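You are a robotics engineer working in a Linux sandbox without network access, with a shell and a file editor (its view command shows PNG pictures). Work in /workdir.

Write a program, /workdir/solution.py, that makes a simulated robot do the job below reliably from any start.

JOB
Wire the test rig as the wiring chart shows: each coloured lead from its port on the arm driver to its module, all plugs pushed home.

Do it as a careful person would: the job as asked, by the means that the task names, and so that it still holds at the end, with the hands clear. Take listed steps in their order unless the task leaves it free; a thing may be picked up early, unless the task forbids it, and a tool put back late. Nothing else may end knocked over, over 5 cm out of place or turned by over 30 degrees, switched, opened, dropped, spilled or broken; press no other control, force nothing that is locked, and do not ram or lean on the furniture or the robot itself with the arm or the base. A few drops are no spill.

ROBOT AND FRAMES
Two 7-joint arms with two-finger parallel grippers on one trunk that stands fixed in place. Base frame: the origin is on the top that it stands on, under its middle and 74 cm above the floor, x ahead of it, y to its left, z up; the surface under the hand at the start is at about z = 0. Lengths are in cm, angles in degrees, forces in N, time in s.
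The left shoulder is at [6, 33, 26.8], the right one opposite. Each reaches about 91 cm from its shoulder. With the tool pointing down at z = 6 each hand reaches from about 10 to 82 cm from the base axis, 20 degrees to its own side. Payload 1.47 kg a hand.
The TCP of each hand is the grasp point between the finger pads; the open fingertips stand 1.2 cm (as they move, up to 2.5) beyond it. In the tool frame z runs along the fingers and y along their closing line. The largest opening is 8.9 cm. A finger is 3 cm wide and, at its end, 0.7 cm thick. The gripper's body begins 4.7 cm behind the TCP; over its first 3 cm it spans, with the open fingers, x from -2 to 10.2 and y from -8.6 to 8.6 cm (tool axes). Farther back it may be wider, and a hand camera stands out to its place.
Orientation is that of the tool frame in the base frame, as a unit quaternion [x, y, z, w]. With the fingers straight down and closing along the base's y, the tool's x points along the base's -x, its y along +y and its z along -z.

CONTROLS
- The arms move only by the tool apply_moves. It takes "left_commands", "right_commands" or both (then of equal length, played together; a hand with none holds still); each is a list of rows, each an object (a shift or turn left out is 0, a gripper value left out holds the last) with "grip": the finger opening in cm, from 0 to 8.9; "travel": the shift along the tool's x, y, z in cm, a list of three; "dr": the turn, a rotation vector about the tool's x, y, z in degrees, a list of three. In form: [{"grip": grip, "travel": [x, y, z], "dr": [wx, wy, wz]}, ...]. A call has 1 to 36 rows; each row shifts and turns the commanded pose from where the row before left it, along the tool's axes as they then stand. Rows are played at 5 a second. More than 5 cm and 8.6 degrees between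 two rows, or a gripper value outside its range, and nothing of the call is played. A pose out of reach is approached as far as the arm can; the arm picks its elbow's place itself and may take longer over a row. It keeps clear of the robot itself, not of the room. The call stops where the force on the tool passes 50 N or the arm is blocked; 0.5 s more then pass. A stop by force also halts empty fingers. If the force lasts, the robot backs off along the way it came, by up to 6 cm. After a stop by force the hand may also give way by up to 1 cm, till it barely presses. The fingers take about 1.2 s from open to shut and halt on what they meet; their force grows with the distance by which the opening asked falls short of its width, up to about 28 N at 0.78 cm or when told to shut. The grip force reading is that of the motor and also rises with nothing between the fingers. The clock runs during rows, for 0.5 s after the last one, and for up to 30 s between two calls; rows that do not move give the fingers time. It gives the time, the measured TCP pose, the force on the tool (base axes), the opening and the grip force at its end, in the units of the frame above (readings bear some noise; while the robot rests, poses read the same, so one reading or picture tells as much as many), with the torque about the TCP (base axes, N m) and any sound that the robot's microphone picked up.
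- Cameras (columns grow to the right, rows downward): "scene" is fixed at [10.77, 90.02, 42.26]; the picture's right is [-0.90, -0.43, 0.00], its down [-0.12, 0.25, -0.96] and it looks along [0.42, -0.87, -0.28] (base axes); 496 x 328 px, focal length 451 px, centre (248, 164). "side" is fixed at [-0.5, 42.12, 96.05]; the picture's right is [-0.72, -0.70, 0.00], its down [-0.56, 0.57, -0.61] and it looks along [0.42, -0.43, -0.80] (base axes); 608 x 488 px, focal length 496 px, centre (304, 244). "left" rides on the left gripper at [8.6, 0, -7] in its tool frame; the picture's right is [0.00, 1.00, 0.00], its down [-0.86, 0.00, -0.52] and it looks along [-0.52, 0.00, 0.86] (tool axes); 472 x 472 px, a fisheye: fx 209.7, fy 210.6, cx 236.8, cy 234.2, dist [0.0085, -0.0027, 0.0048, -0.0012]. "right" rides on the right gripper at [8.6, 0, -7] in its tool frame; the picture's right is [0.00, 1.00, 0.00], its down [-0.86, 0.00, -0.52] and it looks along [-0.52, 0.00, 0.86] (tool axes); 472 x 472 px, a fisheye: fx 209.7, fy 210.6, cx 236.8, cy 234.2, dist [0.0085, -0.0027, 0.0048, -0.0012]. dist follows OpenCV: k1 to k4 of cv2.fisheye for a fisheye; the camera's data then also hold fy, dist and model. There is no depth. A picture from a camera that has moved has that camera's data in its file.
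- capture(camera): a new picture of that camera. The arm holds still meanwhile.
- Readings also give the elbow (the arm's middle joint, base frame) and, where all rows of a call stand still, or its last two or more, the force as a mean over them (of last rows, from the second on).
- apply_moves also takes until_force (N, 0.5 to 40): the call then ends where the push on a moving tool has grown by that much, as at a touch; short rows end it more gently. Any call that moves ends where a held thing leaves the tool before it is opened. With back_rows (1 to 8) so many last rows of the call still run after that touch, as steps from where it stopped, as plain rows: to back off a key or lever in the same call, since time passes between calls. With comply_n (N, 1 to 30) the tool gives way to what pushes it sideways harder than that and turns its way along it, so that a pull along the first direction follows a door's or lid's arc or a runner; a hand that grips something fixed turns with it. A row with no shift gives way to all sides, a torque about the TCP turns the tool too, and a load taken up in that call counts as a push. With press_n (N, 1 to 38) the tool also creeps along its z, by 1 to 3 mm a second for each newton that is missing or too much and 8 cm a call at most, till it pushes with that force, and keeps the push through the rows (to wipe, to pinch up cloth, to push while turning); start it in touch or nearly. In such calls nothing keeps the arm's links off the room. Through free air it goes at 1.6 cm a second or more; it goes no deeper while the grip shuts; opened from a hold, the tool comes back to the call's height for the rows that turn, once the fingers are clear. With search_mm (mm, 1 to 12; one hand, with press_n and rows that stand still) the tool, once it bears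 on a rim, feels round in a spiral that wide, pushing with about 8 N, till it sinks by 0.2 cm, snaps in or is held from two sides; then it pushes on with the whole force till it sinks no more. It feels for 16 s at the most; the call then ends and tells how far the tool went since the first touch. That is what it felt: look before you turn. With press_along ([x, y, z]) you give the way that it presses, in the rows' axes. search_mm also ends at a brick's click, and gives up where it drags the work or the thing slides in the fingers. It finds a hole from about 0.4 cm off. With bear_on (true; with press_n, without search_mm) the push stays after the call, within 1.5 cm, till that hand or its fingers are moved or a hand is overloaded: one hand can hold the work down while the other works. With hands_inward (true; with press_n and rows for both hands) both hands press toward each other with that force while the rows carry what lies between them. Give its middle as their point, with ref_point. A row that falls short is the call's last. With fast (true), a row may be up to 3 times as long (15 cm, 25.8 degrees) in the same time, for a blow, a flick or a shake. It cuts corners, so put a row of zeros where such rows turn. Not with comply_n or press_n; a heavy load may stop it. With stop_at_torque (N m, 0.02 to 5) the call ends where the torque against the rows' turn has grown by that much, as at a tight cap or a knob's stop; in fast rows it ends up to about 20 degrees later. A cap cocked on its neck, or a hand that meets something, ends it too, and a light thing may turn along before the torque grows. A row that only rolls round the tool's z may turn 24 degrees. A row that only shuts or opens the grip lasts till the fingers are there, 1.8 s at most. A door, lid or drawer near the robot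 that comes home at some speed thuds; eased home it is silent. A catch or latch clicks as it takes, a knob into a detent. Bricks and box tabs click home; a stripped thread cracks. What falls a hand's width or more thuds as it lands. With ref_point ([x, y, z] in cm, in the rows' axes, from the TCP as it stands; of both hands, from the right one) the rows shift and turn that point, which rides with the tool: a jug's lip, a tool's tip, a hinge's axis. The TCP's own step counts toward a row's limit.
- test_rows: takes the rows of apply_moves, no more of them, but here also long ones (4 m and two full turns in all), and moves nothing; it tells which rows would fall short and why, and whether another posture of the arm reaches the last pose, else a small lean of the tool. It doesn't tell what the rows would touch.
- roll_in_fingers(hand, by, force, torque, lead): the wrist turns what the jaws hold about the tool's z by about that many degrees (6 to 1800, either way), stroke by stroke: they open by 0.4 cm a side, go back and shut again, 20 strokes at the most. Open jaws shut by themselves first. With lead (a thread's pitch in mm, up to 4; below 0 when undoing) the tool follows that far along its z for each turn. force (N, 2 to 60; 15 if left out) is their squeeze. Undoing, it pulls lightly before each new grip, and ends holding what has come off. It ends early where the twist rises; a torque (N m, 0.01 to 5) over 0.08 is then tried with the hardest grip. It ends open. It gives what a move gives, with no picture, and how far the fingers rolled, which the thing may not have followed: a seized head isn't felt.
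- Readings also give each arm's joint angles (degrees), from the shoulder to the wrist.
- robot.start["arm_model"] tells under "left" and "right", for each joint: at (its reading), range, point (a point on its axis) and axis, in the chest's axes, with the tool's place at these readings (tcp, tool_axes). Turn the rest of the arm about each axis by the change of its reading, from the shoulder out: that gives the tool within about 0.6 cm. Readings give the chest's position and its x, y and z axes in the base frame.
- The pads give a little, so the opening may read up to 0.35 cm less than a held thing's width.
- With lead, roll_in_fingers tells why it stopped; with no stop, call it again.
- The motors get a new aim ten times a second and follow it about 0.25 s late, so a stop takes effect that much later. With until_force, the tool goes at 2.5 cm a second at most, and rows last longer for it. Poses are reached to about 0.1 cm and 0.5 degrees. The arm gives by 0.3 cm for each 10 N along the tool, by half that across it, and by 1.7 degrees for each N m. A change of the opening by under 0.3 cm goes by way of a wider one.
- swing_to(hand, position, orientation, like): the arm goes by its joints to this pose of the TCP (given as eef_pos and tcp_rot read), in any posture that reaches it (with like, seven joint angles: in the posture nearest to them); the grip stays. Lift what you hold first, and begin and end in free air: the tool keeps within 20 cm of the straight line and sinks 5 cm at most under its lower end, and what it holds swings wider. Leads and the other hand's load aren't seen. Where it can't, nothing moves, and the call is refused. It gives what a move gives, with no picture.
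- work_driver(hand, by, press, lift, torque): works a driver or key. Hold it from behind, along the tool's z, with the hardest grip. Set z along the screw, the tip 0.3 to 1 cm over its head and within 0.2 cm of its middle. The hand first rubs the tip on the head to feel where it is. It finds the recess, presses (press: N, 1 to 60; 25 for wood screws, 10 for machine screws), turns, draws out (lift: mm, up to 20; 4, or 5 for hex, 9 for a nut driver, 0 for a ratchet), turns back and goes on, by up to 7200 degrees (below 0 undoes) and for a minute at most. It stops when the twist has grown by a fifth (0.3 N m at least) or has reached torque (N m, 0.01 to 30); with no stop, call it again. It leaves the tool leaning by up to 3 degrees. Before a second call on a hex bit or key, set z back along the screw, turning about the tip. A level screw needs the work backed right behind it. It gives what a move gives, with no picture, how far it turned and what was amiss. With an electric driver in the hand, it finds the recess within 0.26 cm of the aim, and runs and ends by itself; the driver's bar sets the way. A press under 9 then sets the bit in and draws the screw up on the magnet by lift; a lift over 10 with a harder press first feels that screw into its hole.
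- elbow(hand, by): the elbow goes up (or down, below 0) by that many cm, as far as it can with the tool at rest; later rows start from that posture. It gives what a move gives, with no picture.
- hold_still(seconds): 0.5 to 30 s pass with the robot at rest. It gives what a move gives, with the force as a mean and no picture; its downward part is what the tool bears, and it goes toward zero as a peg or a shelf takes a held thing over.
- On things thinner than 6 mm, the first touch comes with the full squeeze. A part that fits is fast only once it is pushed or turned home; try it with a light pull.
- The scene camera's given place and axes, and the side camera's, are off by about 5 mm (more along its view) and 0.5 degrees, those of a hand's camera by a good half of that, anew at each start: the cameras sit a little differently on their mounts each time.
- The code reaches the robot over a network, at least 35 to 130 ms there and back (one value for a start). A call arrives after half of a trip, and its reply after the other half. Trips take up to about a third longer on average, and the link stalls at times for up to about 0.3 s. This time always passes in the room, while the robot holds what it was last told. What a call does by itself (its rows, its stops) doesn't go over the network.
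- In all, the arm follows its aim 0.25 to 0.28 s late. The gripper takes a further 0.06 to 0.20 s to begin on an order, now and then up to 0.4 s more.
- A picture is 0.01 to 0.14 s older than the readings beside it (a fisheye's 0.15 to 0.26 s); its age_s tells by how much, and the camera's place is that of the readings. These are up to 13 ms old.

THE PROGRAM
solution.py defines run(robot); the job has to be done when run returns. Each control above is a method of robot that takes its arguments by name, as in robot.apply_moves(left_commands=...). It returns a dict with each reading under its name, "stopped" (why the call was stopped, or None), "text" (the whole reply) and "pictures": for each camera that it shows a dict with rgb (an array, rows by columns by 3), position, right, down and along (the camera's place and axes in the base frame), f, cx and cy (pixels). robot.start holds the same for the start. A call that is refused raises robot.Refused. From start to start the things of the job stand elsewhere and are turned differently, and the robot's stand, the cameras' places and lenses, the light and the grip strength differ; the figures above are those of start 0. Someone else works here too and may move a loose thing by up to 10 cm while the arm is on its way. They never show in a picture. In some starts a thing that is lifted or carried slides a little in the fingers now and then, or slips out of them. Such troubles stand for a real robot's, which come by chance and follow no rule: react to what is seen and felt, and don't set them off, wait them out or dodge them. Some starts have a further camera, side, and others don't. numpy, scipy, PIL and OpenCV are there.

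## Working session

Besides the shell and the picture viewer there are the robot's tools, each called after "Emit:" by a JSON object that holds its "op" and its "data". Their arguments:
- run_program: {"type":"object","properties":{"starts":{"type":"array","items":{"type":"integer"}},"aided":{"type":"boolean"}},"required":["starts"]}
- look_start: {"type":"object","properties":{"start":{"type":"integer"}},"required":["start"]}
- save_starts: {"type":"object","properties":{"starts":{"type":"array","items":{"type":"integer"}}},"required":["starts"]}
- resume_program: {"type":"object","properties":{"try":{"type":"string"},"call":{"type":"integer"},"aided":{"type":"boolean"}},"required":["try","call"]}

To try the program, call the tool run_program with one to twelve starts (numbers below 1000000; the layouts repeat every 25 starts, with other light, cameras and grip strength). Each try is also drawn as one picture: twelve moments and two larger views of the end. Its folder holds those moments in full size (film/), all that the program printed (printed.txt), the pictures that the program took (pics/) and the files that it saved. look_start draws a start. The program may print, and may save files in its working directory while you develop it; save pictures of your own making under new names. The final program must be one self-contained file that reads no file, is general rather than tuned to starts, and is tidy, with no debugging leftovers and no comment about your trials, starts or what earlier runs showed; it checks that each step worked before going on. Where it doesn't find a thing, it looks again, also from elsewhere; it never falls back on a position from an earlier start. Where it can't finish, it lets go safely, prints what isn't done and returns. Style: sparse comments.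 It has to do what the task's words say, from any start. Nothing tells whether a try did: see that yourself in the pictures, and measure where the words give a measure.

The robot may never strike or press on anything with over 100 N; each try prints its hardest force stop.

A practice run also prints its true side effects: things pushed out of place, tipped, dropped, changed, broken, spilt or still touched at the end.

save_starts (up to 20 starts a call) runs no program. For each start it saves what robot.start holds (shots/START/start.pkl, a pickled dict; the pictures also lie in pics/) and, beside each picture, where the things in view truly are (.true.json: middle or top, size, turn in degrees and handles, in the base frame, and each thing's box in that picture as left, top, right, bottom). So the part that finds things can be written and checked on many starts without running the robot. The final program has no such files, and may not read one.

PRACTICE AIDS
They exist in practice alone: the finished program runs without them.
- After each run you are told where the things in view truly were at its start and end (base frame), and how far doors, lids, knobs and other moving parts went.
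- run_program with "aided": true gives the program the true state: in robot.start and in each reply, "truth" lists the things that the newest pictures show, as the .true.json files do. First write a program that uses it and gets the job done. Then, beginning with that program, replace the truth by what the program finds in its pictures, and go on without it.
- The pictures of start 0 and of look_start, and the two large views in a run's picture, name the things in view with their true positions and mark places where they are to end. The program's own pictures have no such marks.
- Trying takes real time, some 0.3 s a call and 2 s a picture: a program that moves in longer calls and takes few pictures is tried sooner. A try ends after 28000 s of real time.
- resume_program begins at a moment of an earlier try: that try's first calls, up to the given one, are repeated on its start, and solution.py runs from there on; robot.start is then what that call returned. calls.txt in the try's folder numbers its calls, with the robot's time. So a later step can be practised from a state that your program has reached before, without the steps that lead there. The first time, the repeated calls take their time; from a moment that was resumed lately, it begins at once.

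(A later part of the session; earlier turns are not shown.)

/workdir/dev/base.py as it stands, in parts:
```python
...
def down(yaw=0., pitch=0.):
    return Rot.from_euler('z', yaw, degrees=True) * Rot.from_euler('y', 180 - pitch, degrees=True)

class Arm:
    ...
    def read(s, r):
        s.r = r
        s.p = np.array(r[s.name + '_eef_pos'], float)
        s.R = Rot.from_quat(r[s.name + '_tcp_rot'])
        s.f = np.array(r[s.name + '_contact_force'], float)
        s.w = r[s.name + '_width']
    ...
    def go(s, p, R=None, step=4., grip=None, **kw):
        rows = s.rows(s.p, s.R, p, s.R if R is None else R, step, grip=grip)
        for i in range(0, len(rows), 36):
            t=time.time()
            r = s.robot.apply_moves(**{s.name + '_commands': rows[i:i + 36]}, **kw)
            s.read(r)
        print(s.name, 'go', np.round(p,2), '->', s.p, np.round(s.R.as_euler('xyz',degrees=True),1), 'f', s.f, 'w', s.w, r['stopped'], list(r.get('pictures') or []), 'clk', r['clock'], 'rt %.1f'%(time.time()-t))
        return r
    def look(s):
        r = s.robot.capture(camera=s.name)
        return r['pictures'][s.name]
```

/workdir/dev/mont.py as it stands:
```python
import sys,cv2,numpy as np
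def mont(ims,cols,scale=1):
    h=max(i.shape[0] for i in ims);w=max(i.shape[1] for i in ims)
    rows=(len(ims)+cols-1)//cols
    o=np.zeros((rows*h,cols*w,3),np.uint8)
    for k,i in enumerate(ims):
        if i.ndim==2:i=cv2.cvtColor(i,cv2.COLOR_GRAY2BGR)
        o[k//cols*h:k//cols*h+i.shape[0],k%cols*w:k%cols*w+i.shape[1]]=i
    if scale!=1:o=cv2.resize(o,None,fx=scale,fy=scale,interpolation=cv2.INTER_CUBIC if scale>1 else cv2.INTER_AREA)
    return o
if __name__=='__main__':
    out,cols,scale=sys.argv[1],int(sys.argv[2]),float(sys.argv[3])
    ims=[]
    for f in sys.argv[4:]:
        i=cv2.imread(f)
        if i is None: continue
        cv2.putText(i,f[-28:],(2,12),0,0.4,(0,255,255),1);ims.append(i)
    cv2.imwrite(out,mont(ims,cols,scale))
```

```bash
cd /workdir; ls -R runs/003_start0; head -c 6000 runs/003_start0/printed.txt | tail -c 4000; cat runs/003_start0/calls.txt | cut -c1-200; python3 dev/mont.py v/a.png 2 2 $(ls runs/003_start0/pics/*right.png | sed -n '2,4p;10p')
```

```text
runs/003_start0:
calls.txt
film
film.png
pics
pics.pkl
printed.txt
solution.py

runs/003_start0/film:
00_0s.png
01_0s.png
02_6s.png
03_6s.png
04_6s.png
05_12s.png
06_12s.png
07_19s.png
08_19s.png
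09_19s.png
10_19s.png
11_19s.png

runs/003_start0/pics:
000_left.json
000_left.png
000_right.json
000_right.png
000_scene.json
000_scene.png
000_side.json
000_side.png
003_right.json
003_right.png
006_right.json
006_right.png
008_right.json
008_right.png
010_right.json
010_right.png
012_right.json
012_right.png
015_right.json
015_right.png
017_right.json
017_right.png
019_right.json
019_right.png
023_right.json
023_right.png
ners': [[13.2, 12.0, 0.2], [13.3, 7.0, 0.2], [29.8, 6.4, 0.8], [29.6, 13.6, 0.8]], 'top_z': 0.8}, {'name': 'blue plug', 'centre': [31.9, 13.6, 0.8], 'size': [1.6, 1.6, 5.0], 'yaw': -88.0, 'tilt': 90, 'foot_top_z': [0.0, 1.6]}, {'name': 'blue plug', 'centre': [32.1, 6.4, 0.8], 'size': [1.6, 1.6, 5.0], 'yaw': -88.0, 'tilt': 90, 'foot_top_z': [0.0, 1.6]}, {'name': 'folded red t-shirt', 'centre': [24.0, 53.8, 3.1], 'size': [21.5, 24.4, 2.1], 'yaw': -89.0, 'tilt': 0, 'foot_top_z': [1.9, 4.3]}, {'name': 'folded red t-shirt', 'centre': [24.3, 54.2, 1.0], 'size': [21.5, 24.4, 2.1], 'yaw': -91.0, 'tilt': 0, 'foot_top_z': [-0.2, 2.2]}]
left go [35 40 30] -> [35.11 39.93 30.03] [ 180.     0.  -179.9] f [-0.9 -0.4  1.1] w 8.89 None [] clk 2.2 rt 2.6
clock: 2.2
left_eef_pos: [35.11, 39.93, 30.03]
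left_tcp_rot: [-0.001, 1.0, 0.0, 0.0]
left_contact_force: [-0.9, -0.4, 1.1]
left_ft_torque: [-0.01, -0.02, 0.0]
left_width: 8.89
left_finger_force: 0.0
left_joint angles: [58.4, -60.2, -43.8, 133.3, -37.2, 96.5, -152.0]
left_elbow: [-3.46, 54.8, 44.68]
right_eef_pos: [48.97, -6.27, 34.26]
right_tcp_rot: [0.0, 1.0, 0.0, 0.0]
right_contact_force: [-0.5, -0.7, -0.3]
right_ft_torque: [-0.01, -0.02, -0.01]
right_width: 8.88
right_finger_force: 0.0
right_joint angles: [10.3, 6.0, 23.1, 91.5, -2.4, 83.0, -146.4]
right_elbow: [13.42, -29.7, 55.66]
left joints allow a turn about the tool's z of: [70.0, -360.0]
chest position: [0.01, 0.01, 26.81]
chest axes: [[1.0, 0.0, 0.0], [0.0, 1.0, 0.0], [0.0, 0.0, 1.0]]
['stopped', 'text', 'clock', 'left_eef_pos', 'left_tcp_rot', 'left_contact_force', 'left_ft_torque', 'left_width', 'left_finger_force', 'left_joint angles', 'left_elbow', 'right_eef_pos', 'right_tcp_rot', 'right_contact_force', 'right_ft_torque', 'right_width', 'right_finger_force', 'right_joint angles', 'right_elbow', "left joints allow a turn about the tool's z of", 'chest position', 'chest axes', 'truth', 'pictures']
right go [42  7 25] -> [41.94  6.92 25.07] [180.   0. 180.] f [-0.5  0.2  0.4] w 8.88 None [] clk 4.6 rt 2.0
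1.6080045700073242
right go [42  7 12] -> [42.    7.08 11.97] [180.   0. 180.] f [0.4 0.6 0.4] w 8.88 None [] clk 6.0 rt 1.3
1.665419340133667
right go [41 -8  8] -> [41.09 -8.02  7.99] [-180.     0.   179.9] f [ 0.5 -0.9 -0.4] w 8.88 None [] clk 8.3 rt 1.5
1.393582820892334
right go [41  0  6] -> [41.26 -7.31  7.64] [-177.9   -0.2  177.5] f [-0.9 -2.8  0.7] w 8.93 stopped in row 3 (right hand): the force on the tool passed its limit at 55 N (the readings are from after the stop); the commanded pose is now the measured one [] clk 9.4 rt 1.0
1.3606958389282227
right go [41  9  6] -> [41.41 -7.24  7.5 ] [-175.8   -1.   175.1] f [-2.3 -2.4  1.7] w 8.93 stopped in row 3 (right hand): the force on the tool passed its limit at 66 N (the readings are from after the stop); the commanded pose is now the measured one [] clk 10.5 rt 1.0
1.3975248336791992
right go [41 22  6] -> [41.53 -7.21  7.45] [-175.5   -1.4  174. ] f [-0.6 -3.1  1.2] w 8.93 stopped in row 3 (right hand): the force on the tool passed its limit at 51 N (the readings are from after the stop); the commanded pose is now the measured one [] clk 11.6 rt 0.9
1.4765386581420898
right go [38  7  8] -> [41.49 -7.2   7.41] [-175.6    2.2  173.7] f [-0.4 -3.1  1.5] w 8.93 stopped in row 3 (right hand): the force on the tool passed its limit at 57 N (the readings are from after the stop); the commanded pose is now the measured one [] clk 12.7 rt 1.0
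1.3036773204803467
right go [40.   6.4  3.5] -> [41.51 -7.16  7.45] [-175.6    2.1  173.4] f [-1.4 -3.7  1.8] w 8.93 stopped in row 2 (right hand): the force on the tool passed its limit at 73 N (the readings are from after the stop); the commanded pose is now the measured one [] clk 13.7 rt 0.9
1.5278654098510742
right go [40  0 20] -> [40.01 -0.13 19.89] [-179.5   -0.3  180. ] f [ 0.5 -0.1  0.1] w 8.9 None [] clk 16.2 rt 1.5
right go [40  0 25] -> [39.95 -0.04 25.01] [179.1  55.1 179. ] f [ 0.6 -1.  -0.1] w 8.9 None [] clk 18.9 rt 2.0
1 2.2 s apply_moves
2 4.6 s apply_moves
3 4.7 s capture
4 6.0 s apply_moves
5 6.1 s capture
6 8.3 s apply_moves
7 8.4 s capture
8 9.4 s apply_moves
9 9.5 s capture
10 10.5 s apply_moves
11 10.6 s capture
12 11.6 s apply_moves
13 11.7 s capture
14 12.7 s apply_moves
15 12.8 s capture
16 13.7 s apply_moves
17 14.0 s capture
18 16.2 s apply_moves
19 18.9 s apply_moves
20 19.0 s capture
```

View /workdir/runs/003_start0/film.png

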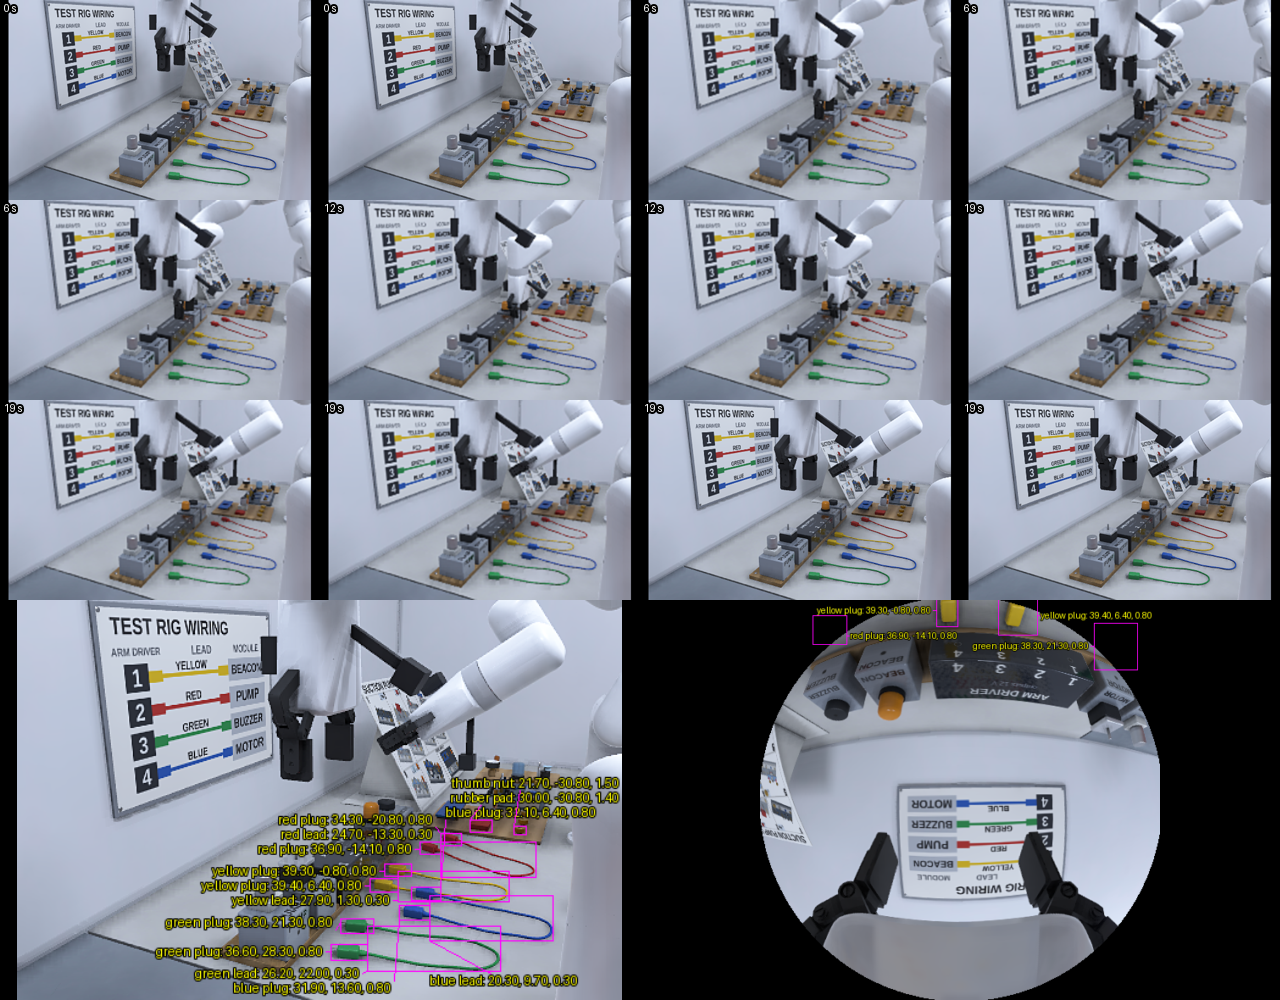

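View /workdir/v/a.png

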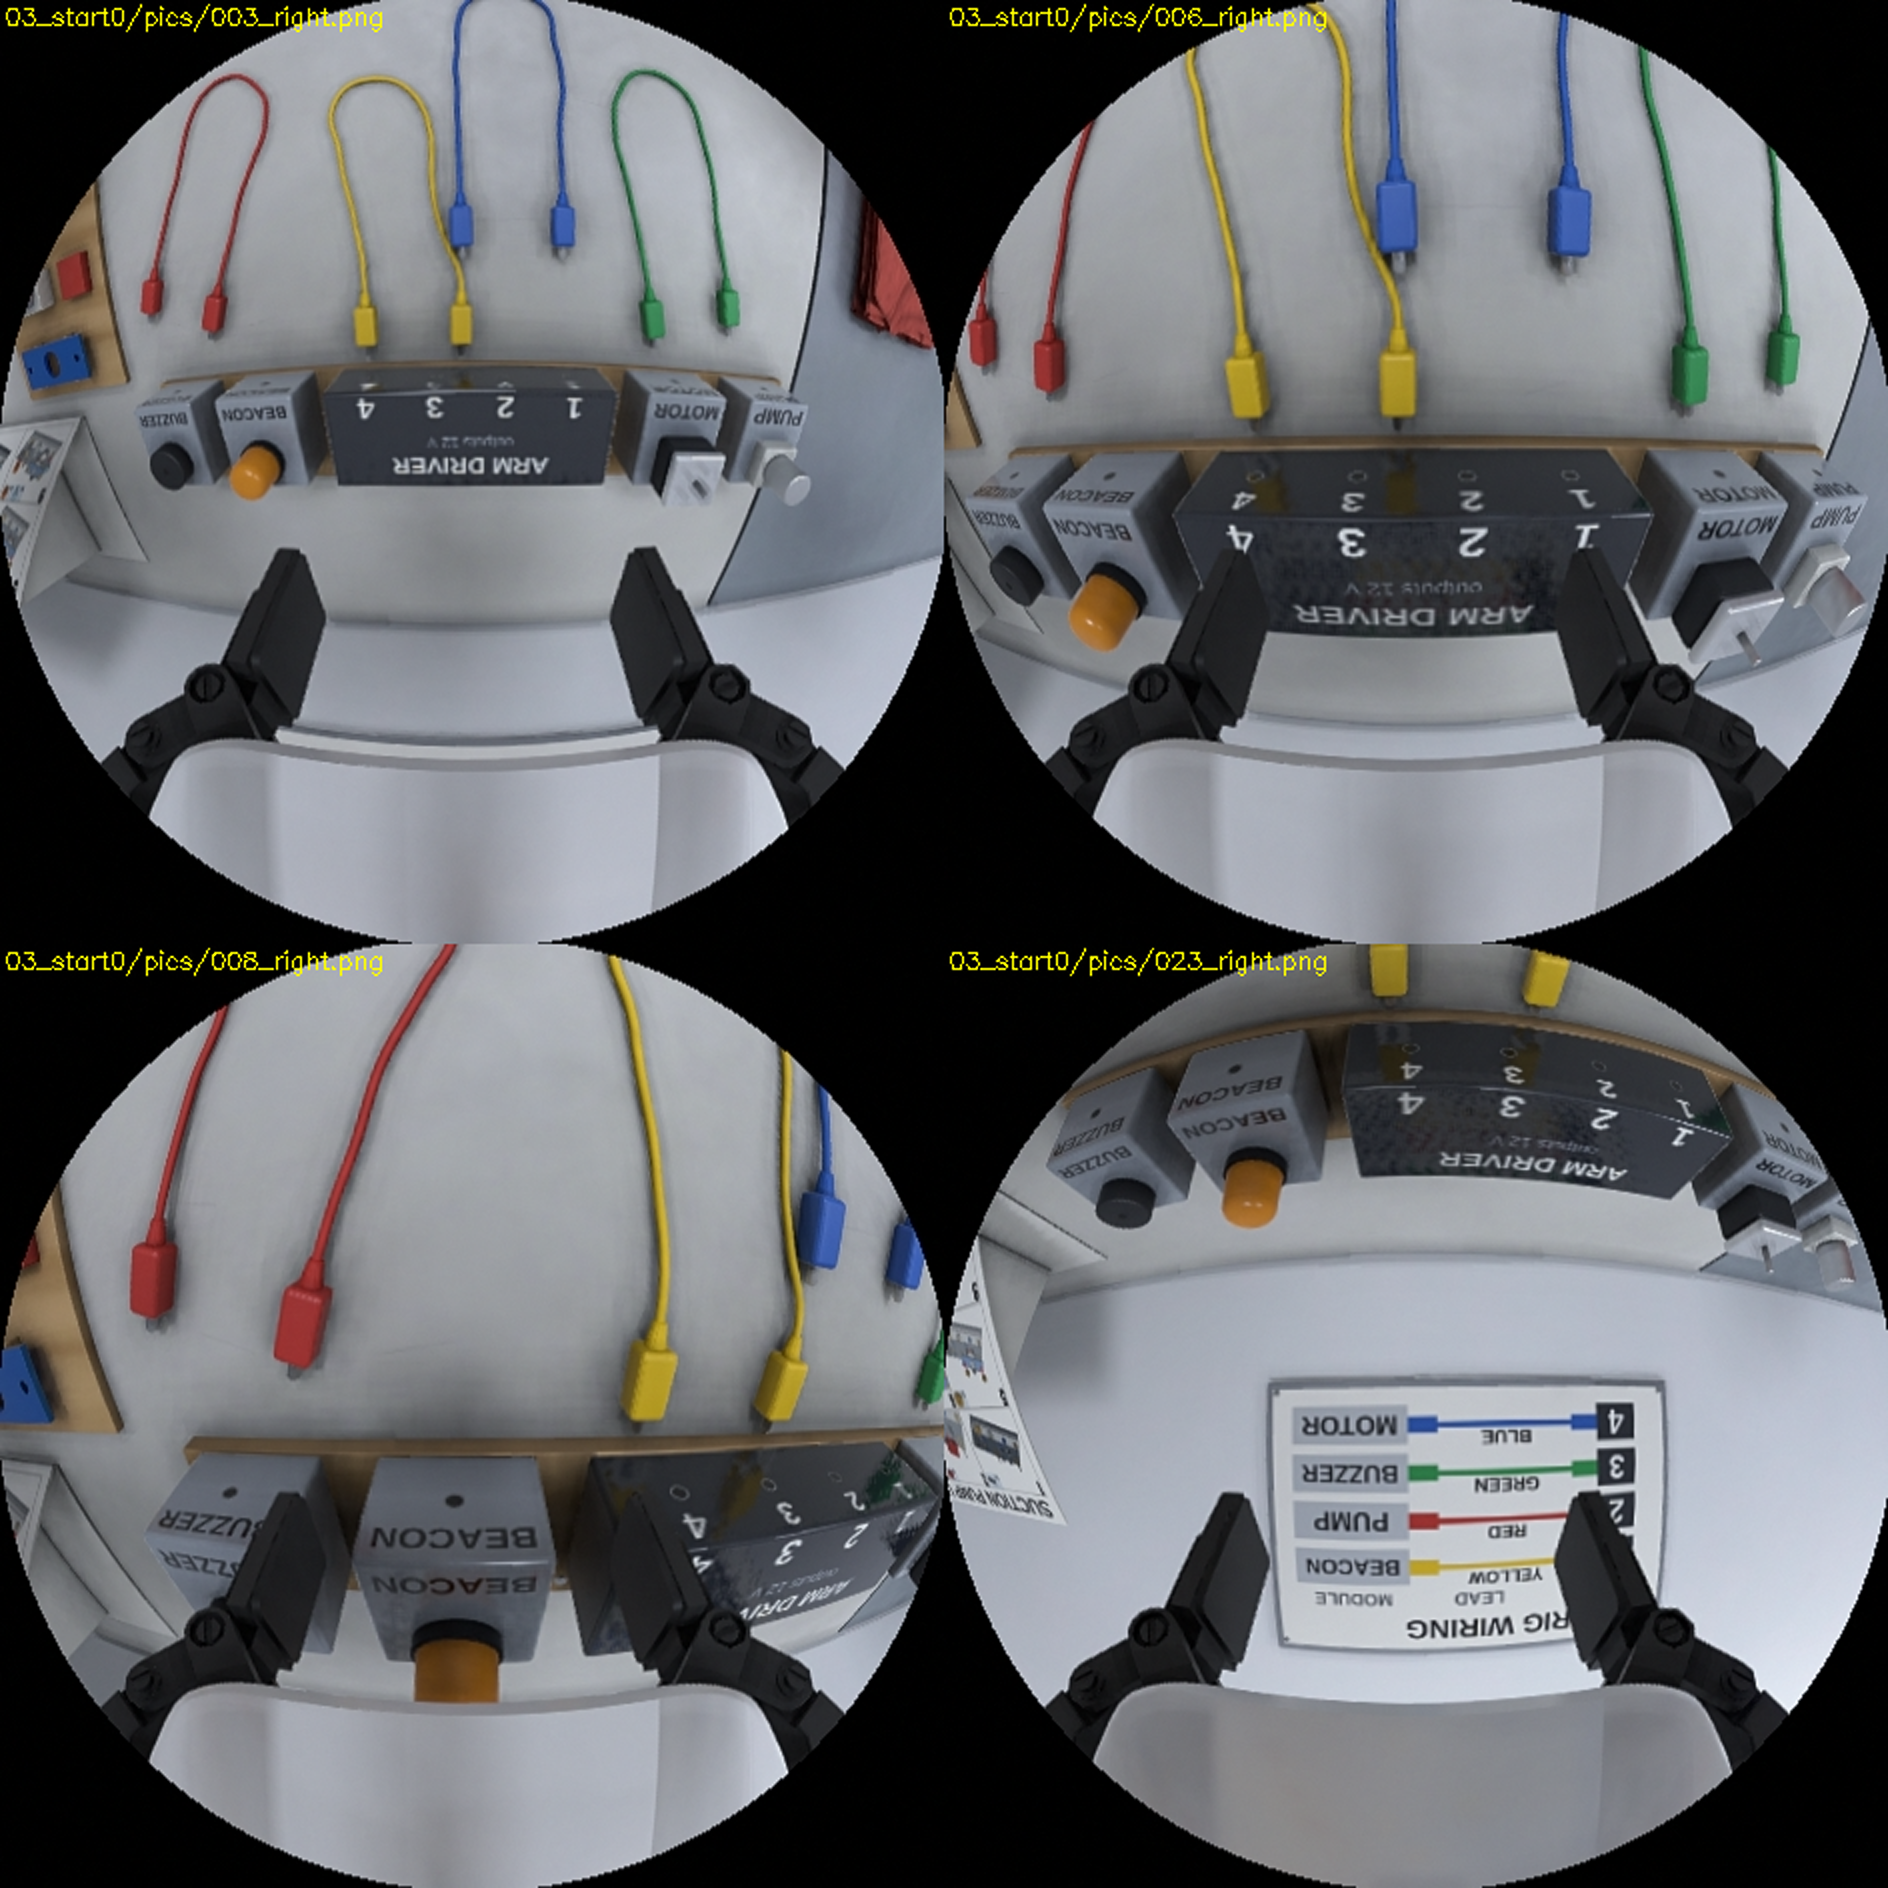

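```bash
cd /workdir; cat dev/base.py > solution.py; cat >> solution.py <<'E'

def run(robot):
    L, R = Arm(robot,'left'), Arm(robot,'right')
    r=L.go([30,50,30], down())
    pics=[]
    def shot(p,yaw,pitch):
        R.go(p,down(yaw,pitch))
        q=R.look(); q['tp']=R.p; q['tq']=R.R.as_quat(); pics.append(q)
    R.go([37,-15,20],down())
    for y in (-16,-8,0,5,9,14,22,30):
        shot([38,y,7],0,15)
    R.go([37,22,7],down(0,15))
    shot([36,22,9],30,0)
    shot([36,10,9],-30,0)
    shot([36,3,9],30,0)
    shot([36,-10,9],-30,0)
    shot([36,0,15],0,-20)
    shot([36,0,22],0,-30)
    R.go([39,-0.8,8],down(-1,0),grip=3.5)
    shot([38.9,-0.8,4],-1,0)
    shot([38.9,-0.8,2],-1,0)
    r=R.go([38.9,-0.8,0.5],step=0.3,until_force=5)
    print(r['text'])
    R.go(R.p+[0,0,0.2])
    r=robot.apply_moves(right_commands=[{'grip':0}]);R.read(r);print(r['text'])
    shot(R.p,-1,0)
    shot(R.p+[-2,0,6],-1,0)
    shot(R.p+[0,0,-3],-1,0)
    pickle.dump(pics,open('pics.pkl','wb'))
E
```

```text
(no output)
```

Emit:
{"op": "run_program", "data": {"starts": [0], "aided": true}}

```text
start 0: the program ran to its end; ended at 39 s after 45 calls; force stops 1, the hardest at 50 N; side effects: rig yellow lead b is still touched; picture: runs/004_start0/film.png
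truly, at the start (base frame, cm): yellow lead middle [27.9, 1.3, 0.3]; yellow plug middle [39.4, 6.4, 0.8], turned -91.0 degrees; yellow plug middle [39.3, -0.8, 0.8], turned -91.0 degrees; red lead middle [24.7, -13.3, 0.3]; red plug middle [36.9, -14.1, 0.8], turned -111.0 degrees; red plug middle [34.3, -20.8, 0.8], turned -111.0 degrees; green lead middle [26.2, 22.0, 0.3]; green plug middle [36.6, 28.3, 0.8], turned -76.0 degrees; green plug middle [38.3, 21.3, 0.8], turned -76.0 degrees; blue lead middle [20.3, 9.7, 0.3]; blue plug middle [31.9, 13.6, 0.8], turned -88.0 degrees; blue plug middle [32.1, 6.4, 0.8], turned -88.0 degrees; folded red t-shirt middle [24.0, 53.8, 3.1], turned -89.0 degrees; folded red t-shirt middle [24.3, 54.2, 1.0], turned -91.0 degrees
truly, at the end (base frame, cm): yellow lead middle [27.0, 1.5, 1.0]; yellow plug middle [39.4, 6.4, 0.8], turned -91.0 degrees; yellow plug middle [37.3, -0.9, 3.8], turned -91.0 degrees; red lead middle [24.7, -13.3, 0.3]; red plug middle [36.9, -14.1, 0.8], turned -111.0 degrees; red plug middle [34.3, -20.8, 0.8], turned -111.0 degrees; green lead middle [26.2, 22.0, 0.3]; green plug middle [36.6, 28.3, 0.8], turned -76.0 degrees; green plug middle [38.3, 21.3, 0.8], turned -76.0 degrees; blue lead middle [20.3, 9.7, 0.3]; blue plug middle [31.9, 13.6, 0.8], turned -88.0 degrees; blue plug middle [32.1, 6.4, 0.8], turned -88.0 degrees; folded red t-shirt middle [24.0, 53.8, 3.1], turned -89.0 degrees; folded red t-shirt middle [24.3, 54.2, 1.0], turned -91.0 degrees; rubber pad middle [30.0, -30.8, 1.4], turned -90.0 degrees; thumb nut middle [21.7, -30.8, 1.5], turned -90.0 degrees
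 the force on the tool changed by as much as was asked; the commanded pose now lies on the row's line, as far along as the tool got [] clk 33.3 rt 0.7
clock: 33.3
left_eef_pos: [30.22, 49.89, 29.86]
left_tcp_rot: [-0.001, 1.0, 0.0, 0.0]
left_contact_force: [0.9, 0.6, -1.0]
left_ft_torque: [0.02, -0.04, 0.0]
left_width: 8.89
left_finger_force: 0.0
left_joint angles: [49.1, -71.7, -44.9, 132.6, -44.3, 106.4, -163.7]
left_elbow: [-8.84, 55.52, 39.49]
right_eef_pos: [38.87, -0.87, 2.47]
right_tcp_rot: [0.011, 1.0, 0.0, 0.001]
right_contact_force: [-0.5, 0.2, 1.0]
right_ft_torque: [-0.06, 0.08, -0.02]
right_width: 3.54
right_finger_force: 0.2
right_joint angles: [-2.9, 27.6, 46.3, 129.2, -34.9, 36.0, -109.4]
right_elbow: [23.12, -29.98, 51.06]
right joints allow a turn about the tool's z of: [350.0, -80.0]
chest position: [0.01, 0.01, 26.81]
chest axes: [[1.0, 0.0, 0.0], [0.0, 1.0, 0.0], [0.0, 0.0, 1.0]]
stops so far: 1, the hardest at 50 N
stopped in row 2 (right hand): the force on the tool changed by as much as was asked; the commanded pose now lies on the row's line, as far along as the tool got
right go [38.87 -0.87  2.67] -> [38.86 -0.87  2.67] [180.    0.2 178.7] f [ 0.4 -0.2 -0.4] w 3.54 None [] clk 34.1 rt 0.5
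clock: 35.5
left_eef_pos: [30.22, 49.89, 29.87]
left_tcp_rot: [-0.001, 1.0, 0.0, 0.0]
left_contact_force: [-0.2, -0.2, 0.6]
left_mean force: [-0.18, -0.14, 0.01]
left_ft_torque: [0.02, 0.0, 0.0]
left_width: 8.89
left_finger_force: 0.1
left_joint angles: [49.1, -71.7, -44.9, 132.6, -44.3, 106.4, -163.7]
left_elbow: [-8.84, 55.52, 39.49]
right_eef_pos: [38.86, -0.87, 2.66]
right_tcp_rot: [0.011, 1.0, 0.001, 0.002]
right_contact_force: [-1.3, -0.1, -0.2]
right_mean force: [0.16, 0.2, -0.17]
right_ft_torque: [-0.03, 0.0, 0.04]
right_width: 1.61
right_finger_force: 28.1
right_joint angles: [-3.2, 27.3, 46.6, 129.3, -34.6, 36.1, -109.6]
right_elbow: [22.86, -30.05, 51.09]
right joints allow a turn about the tool's z of: [350.0, -80.0]
chest position: [0.01, 0.01, 26.81]
chest axes: [[1.0, 0.0, 0.0], [0.0, 1.0, 0.0], [0.0, 0.0, 1.0]]
stops so far: 1, the hardest at 50 N
right go [38.86 -0.87  2.66] -> [38.88 -0.88  2.67] [-179.8   -0.3  179.2] f [ 0.  -0.2 -0.2] w 1.61 None [] clk 36.3 rt 1.3
right go [36.88 -0.88  8.67] -> [36.94 -0.97  8.75] [1.800e+02 1.000e-01 1.789e+02] f [-0.2  0.6  0.6] w 1.61 None [] clk 37.4 rt 2.2
right go [36.94 -0.97  5.75] -> [36.88 -0.96  5.64] [1.80e+02 1.00e-01 1.79e+02] f [ 0.2  0.5 -0.2] w 1.61 None [] clk 38.6 rt 1.3
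```

```bash
cd /workdir; grep ' go ' runs/004_start0/printed.txt | cut -c1-140; python3 - <<'E'
import pickle,cv2,sys
sys.path.insert(0,'dev')
from mont import mont
P=pickle.load(open('runs/004_start0/pics.pkl','rb'))
print(len(P))
cv2.imwrite('v/a.png',mont([P[i]['rgb'][60:400,:,::-1] for i in (1,3,6,14,16,18)],2,2))
E
```

```text
left go [30 50 30] -> [30.22 49.89 29.88] [ 180.     0.  -179.9] f [-0.6 -0.4  0.8] w 8.89 None [] clk 2.8 rt 1.8
right go [ 37 -15  20] -> [ 36.9  -15.08  20.01] [1.799e+02 1.000e-01 1.800e+02] f [-0.6  0.1  0.4] w 8.88 None [] clk 4.6 rt 1.3
right go [ 38 -16   7] -> [ 37.99 -15.91   6.95] [-179.8   14.9 -180. ] f [ 0.4  0.6 -0.1] w 8.88 None [] clk 6.1 rt 1.2
right go [38 -8  7] -> [38.13 -8.02  7.11] [-179.7   14.9 -179.9] f [-0.1  0.4 -0.2] w 8.88 None [] clk 7.4 rt 0.8
right go [38  0  7] -> [3.785e+01 1.000e-02 6.960e+00] [179.6  15.1 179.7] f [ 0.2 -0.3  0. ] w 8.88 None [] clk 8.7 rt 1.1
right go [38  5  7] -> [38.13  5.05  6.95] [-179.8   14.8 -180. ] f [-0.4  1.2 -0.1] w 8.88 None [] clk 9.8 rt 0.9
right go [38  9  7] -> [37.93  8.93  7.04] [-179.9   15.2 -179.7] f [-0.7  0.  -0.4] w 8.88 None [] clk 10.6 rt 0.6
right go [38 14  7] -> [38.   13.92  7.05] [179.7  15.1 179.9] f [-0.3  0.6  0.8] w 8.88 None [] clk 11.9 rt 1.0
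right go [38 22  7] -> [38.12 22.08  7.18] [179.9  14.8 179.7] f [-0.4  0.1 -0.4] w 8.88 None [] clk 13.9 rt 1.1
right go [38 30  7] -> [37.82 29.91  6.81] [-179.7   14.8 -179.5] f [-0.1  0.9 -0.1] w 8.88 None [] clk 15.2 rt 0.7
right go [37 22  7] -> [36.92 22.07  7.04] [180.   15.4 180. ] f [-0.1 -0.2 -0.5] w 8.88 None [] clk 17.1 rt 1.0
right go [36 22  9] -> [36.05 21.94  8.97] [ 179.6   -0.  -150.1] f [ 0.4 -0.7 -0.7] w 8.88 None [] clk 18.6 rt 1.5
right go [36 10  9] -> [36.05  9.95  9.14] [179.7   0.2 149.7] f [-0.1 -0.5 -0.1] w 8.88 None [] clk 20.9 rt 1.4
right go [36  3  9] -> [36.    3.05  8.89] [-179.9   -0.3 -149.9] f [0.4 0.4 0.1] w 8.88 None [] clk 23.2 rt 1.4
right go [ 36 -10   9] -> [36.03 -9.9   8.9 ] [ 1.798e+02 -1.000e-01  1.500e+02] f [ 0.7 -0.8 -0.5] w 8.88 None [] clk 25.5 rt 1.2
right go [36  0 15] -> [3.588e+01 2.000e-02 1.505e+01] [-179.5  -19.9 -180. ] f [-0.3  1.1  0.3] w 8.88 None [] clk 27.2 rt 1.0
right go [36  0 22] -> [3.609e+01 2.000e-02 2.196e+01] [179.8 -30.  179.8] f [ 0.4 -0.3 -0.1] w 8.88 None [] clk 28.4 rt 1.0
right go [39.  -0.8  8. ] -> [39.03 -0.78  8.08] [-179.9   -0.3  179.1] f [0.3 0.  0. ] w 3.54 None [] clk 30.1 rt 1.1
right go [38.9 -0.8  4. ] -> [38.9  -0.82  3.86] [1.800e+02 1.000e-01 1.792e+02] f [0.4 0.1 1. ] w 3.54 None [] clk 31.1 rt 0.7
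right go [38.9 -0.8  2. ] -> [38.89 -0.94  2.47] [1.800e+02 1.000e-01 1.786e+02] f [ 1.1 -0.3 -0.5] w 3.54 stopped in row 1 (right hand): th
right go [38.9 -0.8  0.5] -> [38.87 -0.87  2.47] [1.800e+02 1.000e-01 1.787e+02] f [-0.5  0.2  1. ] w 3.54 stopped in row 2 (right hand): th
right go [38.87 -0.87  2.67] -> [38.86 -0.87  2.67] [180.    0.2 178.7] f [ 0.4 -0.2 -0.4] w 3.54 None [] clk 34.1 rt 0.5
right go [38.86 -0.87  2.66] -> [38.88 -0.88  2.67] [-179.8   -0.3  179.2] f [ 0.  -0.2 -0.2] w 1.61 None [] clk 36.3 rt 1.3
right go [36.88 -0.88  8.67] -> [36.94 -0.97  8.75] [1.800e+02 1.000e-01 1.789e+02] f [-0.2  0.6  0.6] w 1.61 None [] clk 37.4 rt 2.2
right go [36.94 -0.97  5.75] -> [36.88 -0.96  5.64] [1.80e+02 1.00e-01 1.79e+02] f [ 0.2  0.5 -0.2] w 1.61 None [] clk 38.6 rt 1.3
19
```

View /workdir/v/a.png

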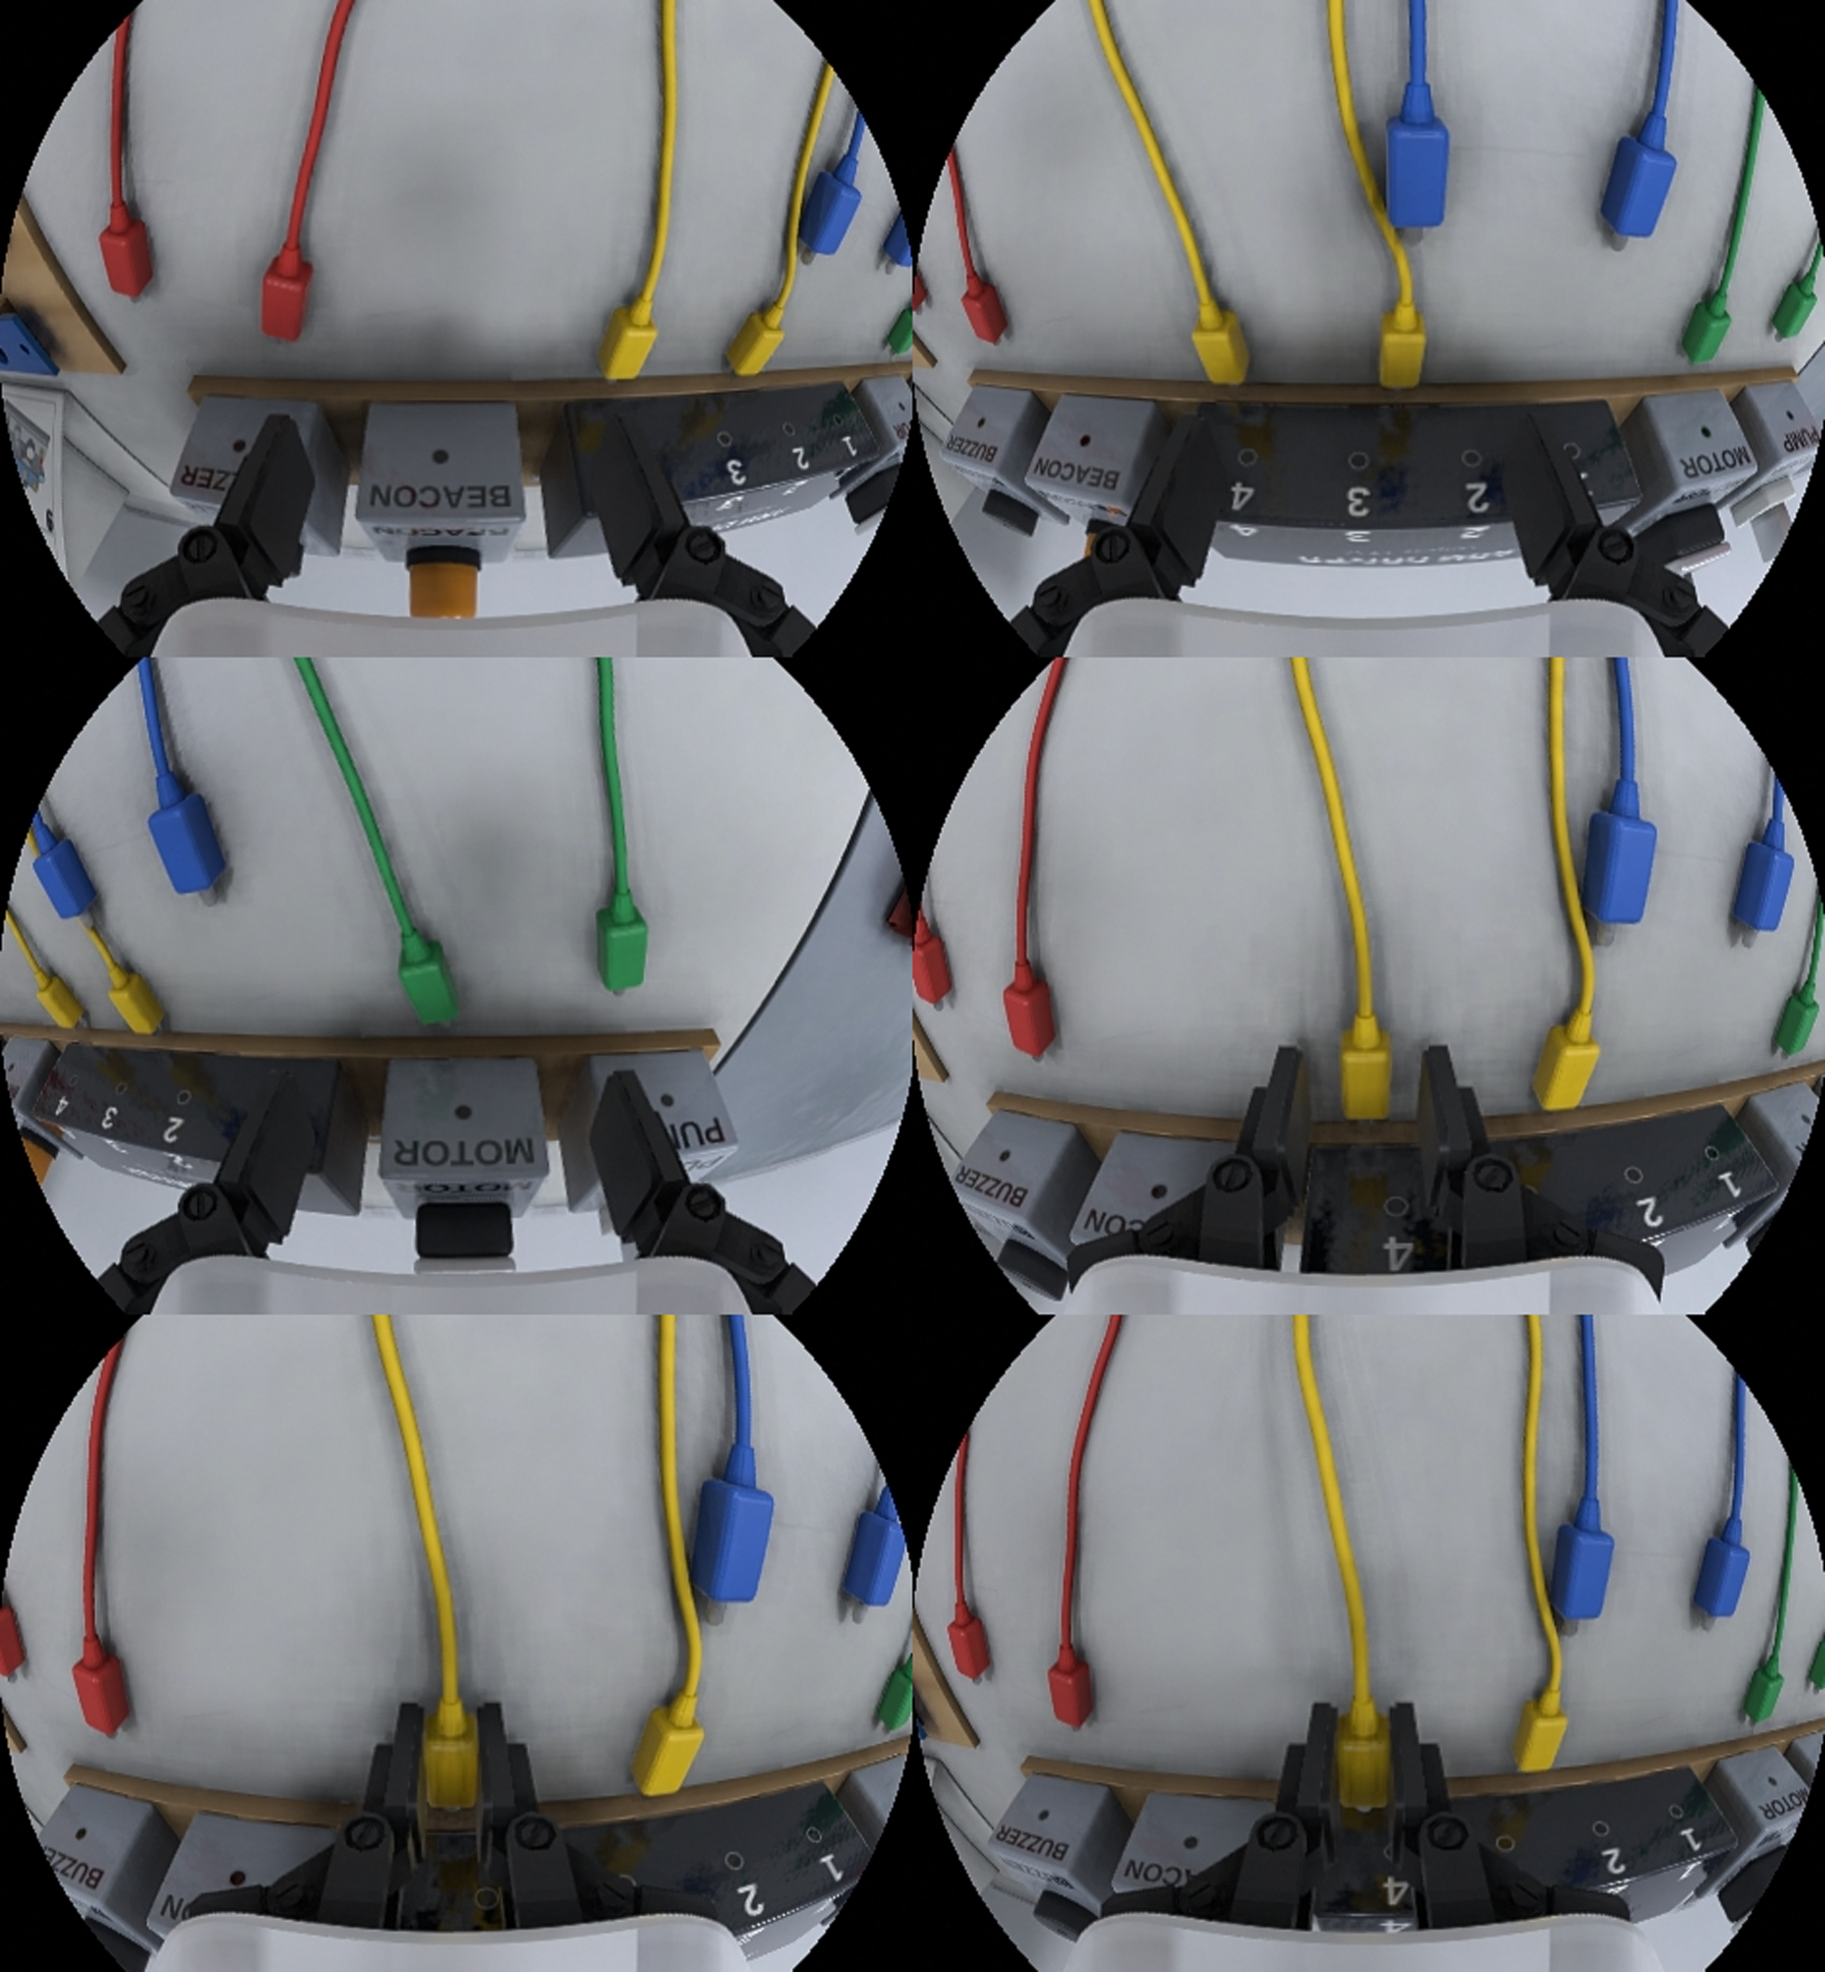

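```bash
cd /workdir; cat > dev/cam.py <<'E'
import numpy as np, cv2
from scipy.spatial.transform import Rotation as Rot
class Cam:
    def __init__(s,q,err=None):
        s.q=q; s.rgb=q['rgb']
        s.A=np.array([q['right'],q['down'],q['along']],float).T
        s.o=np.array(q['position'],float)
        if err is not None:
            s.o=s.o+s.A@err[:3]; s.A=s.A@Rot.from_rotvec(err[3:6],degrees=True).as_matrix()
        s.f=np.array([q['f'],q.get('fy',q['f'])]); s.c=np.array([q['cx'],q['cy']]); s.k=q.get('dist')
    def proj(s,P):
        X=(np.asarray(P,float)-s.o)@s.A
        r=np.hypot(X[...,0],X[...,1])+1e-12
        th=np.arctan2(r,X[...,2]); t2=th*th;k=s.k
        d=th*(1+t2*(k[0]+t2*(k[1]+t2*(k[2]+t2*k[3]))))
        return X[...,:2]*(d/r)[...,None]*s.f+s.c
    def ray(s,uv):
        m=(np.asarray(uv,float)-s.c)/s.f
        d=np.hypot(m[...,0],m[...,1])+1e-12; th=d.copy();k=s.k
        for _ in range(6):
            t2=th*th; th=d/(1+t2*(k[0]+t2*(k[1]+t2*(k[2]+t2*k[3]))))
        X=np.concatenate([m*(np.sin(th)/d)[...,None],np.cos(th)[...,None]],-1)
        return X@s.A.T
    def warp(s,P,img=None):
        uv=s.proj(P).astype(np.float32)
        return cv2.remap(s.rgb if img is None else img,uv[...,0],uv[...,1],cv2.INTER_CUBIC)
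E
python3 - <<'E'
import pickle,cv2,sys,numpy as np
sys.path.insert(0,'dev')
from cam import *
from mont import mont
P=pickle.load(open('runs/004_start0/pics.pkl','rb'))
def tri(obs):
    A=np.zeros((3,3));b=np.zeros(3)
    for i,uv in obs:
        c=Cam(P[i]);d=c.ray(uv);M=np.eye(3)-np.outer(d,d);A+=M;b+=M@c.o
    return np.linalg.solve(A,b)
k=1888/1848
def px(x,y,cell): return ((x*k-(cell%2)*944)/2-.25,(y*k-(cell//2)*680)/2+60-.25)
print('beacon',tri([(1,px(446,463,0)),(3,px(1099,446,1)),(14,px(1174,1207,3))]))
print('p3',tri([(1,px(734,444,0)),(3,px(1376,466,1))]))
print('p2',tri([(6,px(186,1110,2)),(3,px(1489,464,1))]))
print('motor',tri([(6,px(469,1126,2)),(3,px(1727,438,1))]))
print('buz',tri([(1,px(243,451,0)),(3,px(990,424,1))]))
for q in P[:2]:
    R=Rot.from_quat(q['tq']);print(R.inv().apply(q['position']-q['tp']),R.inv().apply(q['along']),q['position'],q['age_s'])
E
```

```text
beacon [42.98390686 -8.74736779  4.04599832]
p3 [42.98732905  4.60333486  3.98883118]
p2 [42.72508025  9.12913774  4.18941735]
motor [42.72642208 22.30835853  4.13096802]
buz [ 42.3746457  -17.44515763   4.33810571]
[ 8.52081377  0.0366279  -7.01255952] [-5.17107585e-01  5.24498685e-04  8.55951348e-01] [ 27.95 -15.85  11.53] 0.222
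[ 8.52931282e+00  5.49685381e-03 -6.97596535e+00] [-5.17371780e-01 -4.22668986e-04  8.55803407e-01] [28.09 -8.01 11.65] 0.217
```

```bash
cd /workdir; cat > dev/ba0.py <<'E'
import pickle,cv2,sys,numpy as np
sys.path.insert(0,'dev')
from cam import *
from mont import mont
from scipy.optimize import least_squares
P=pickle.load(open('runs/004_start0/pics.pkl','rb'))
S=np.array([30.8,22.3,13.6,9.1,4.6,0.1,-8.75,-17.3])
res=0.04
def patch(c,X,yaw=0,h=1.2):
    g=np.arange(-h,h+1e-6,res);u,v=np.meshgrid(g,g)
    return c.warp(X+np.stack([0*u,-u,-v],-1)).astype(np.float32)
rows=[]
for i in (0,1,2,3,4,5,6,7,8,9,10,11,14,16):
    c=Cam(P[i])
    rows+=[np.clip(patch(c,np.array([42.9,y,4.05]))*1.6,0,255).astype(np.uint8)[...,::-1] for y in S]
cv2.imwrite('v/a.png',mont(rows,16,1.5))
E
python3 dev/ba0.py
```

```text
(no output)
```

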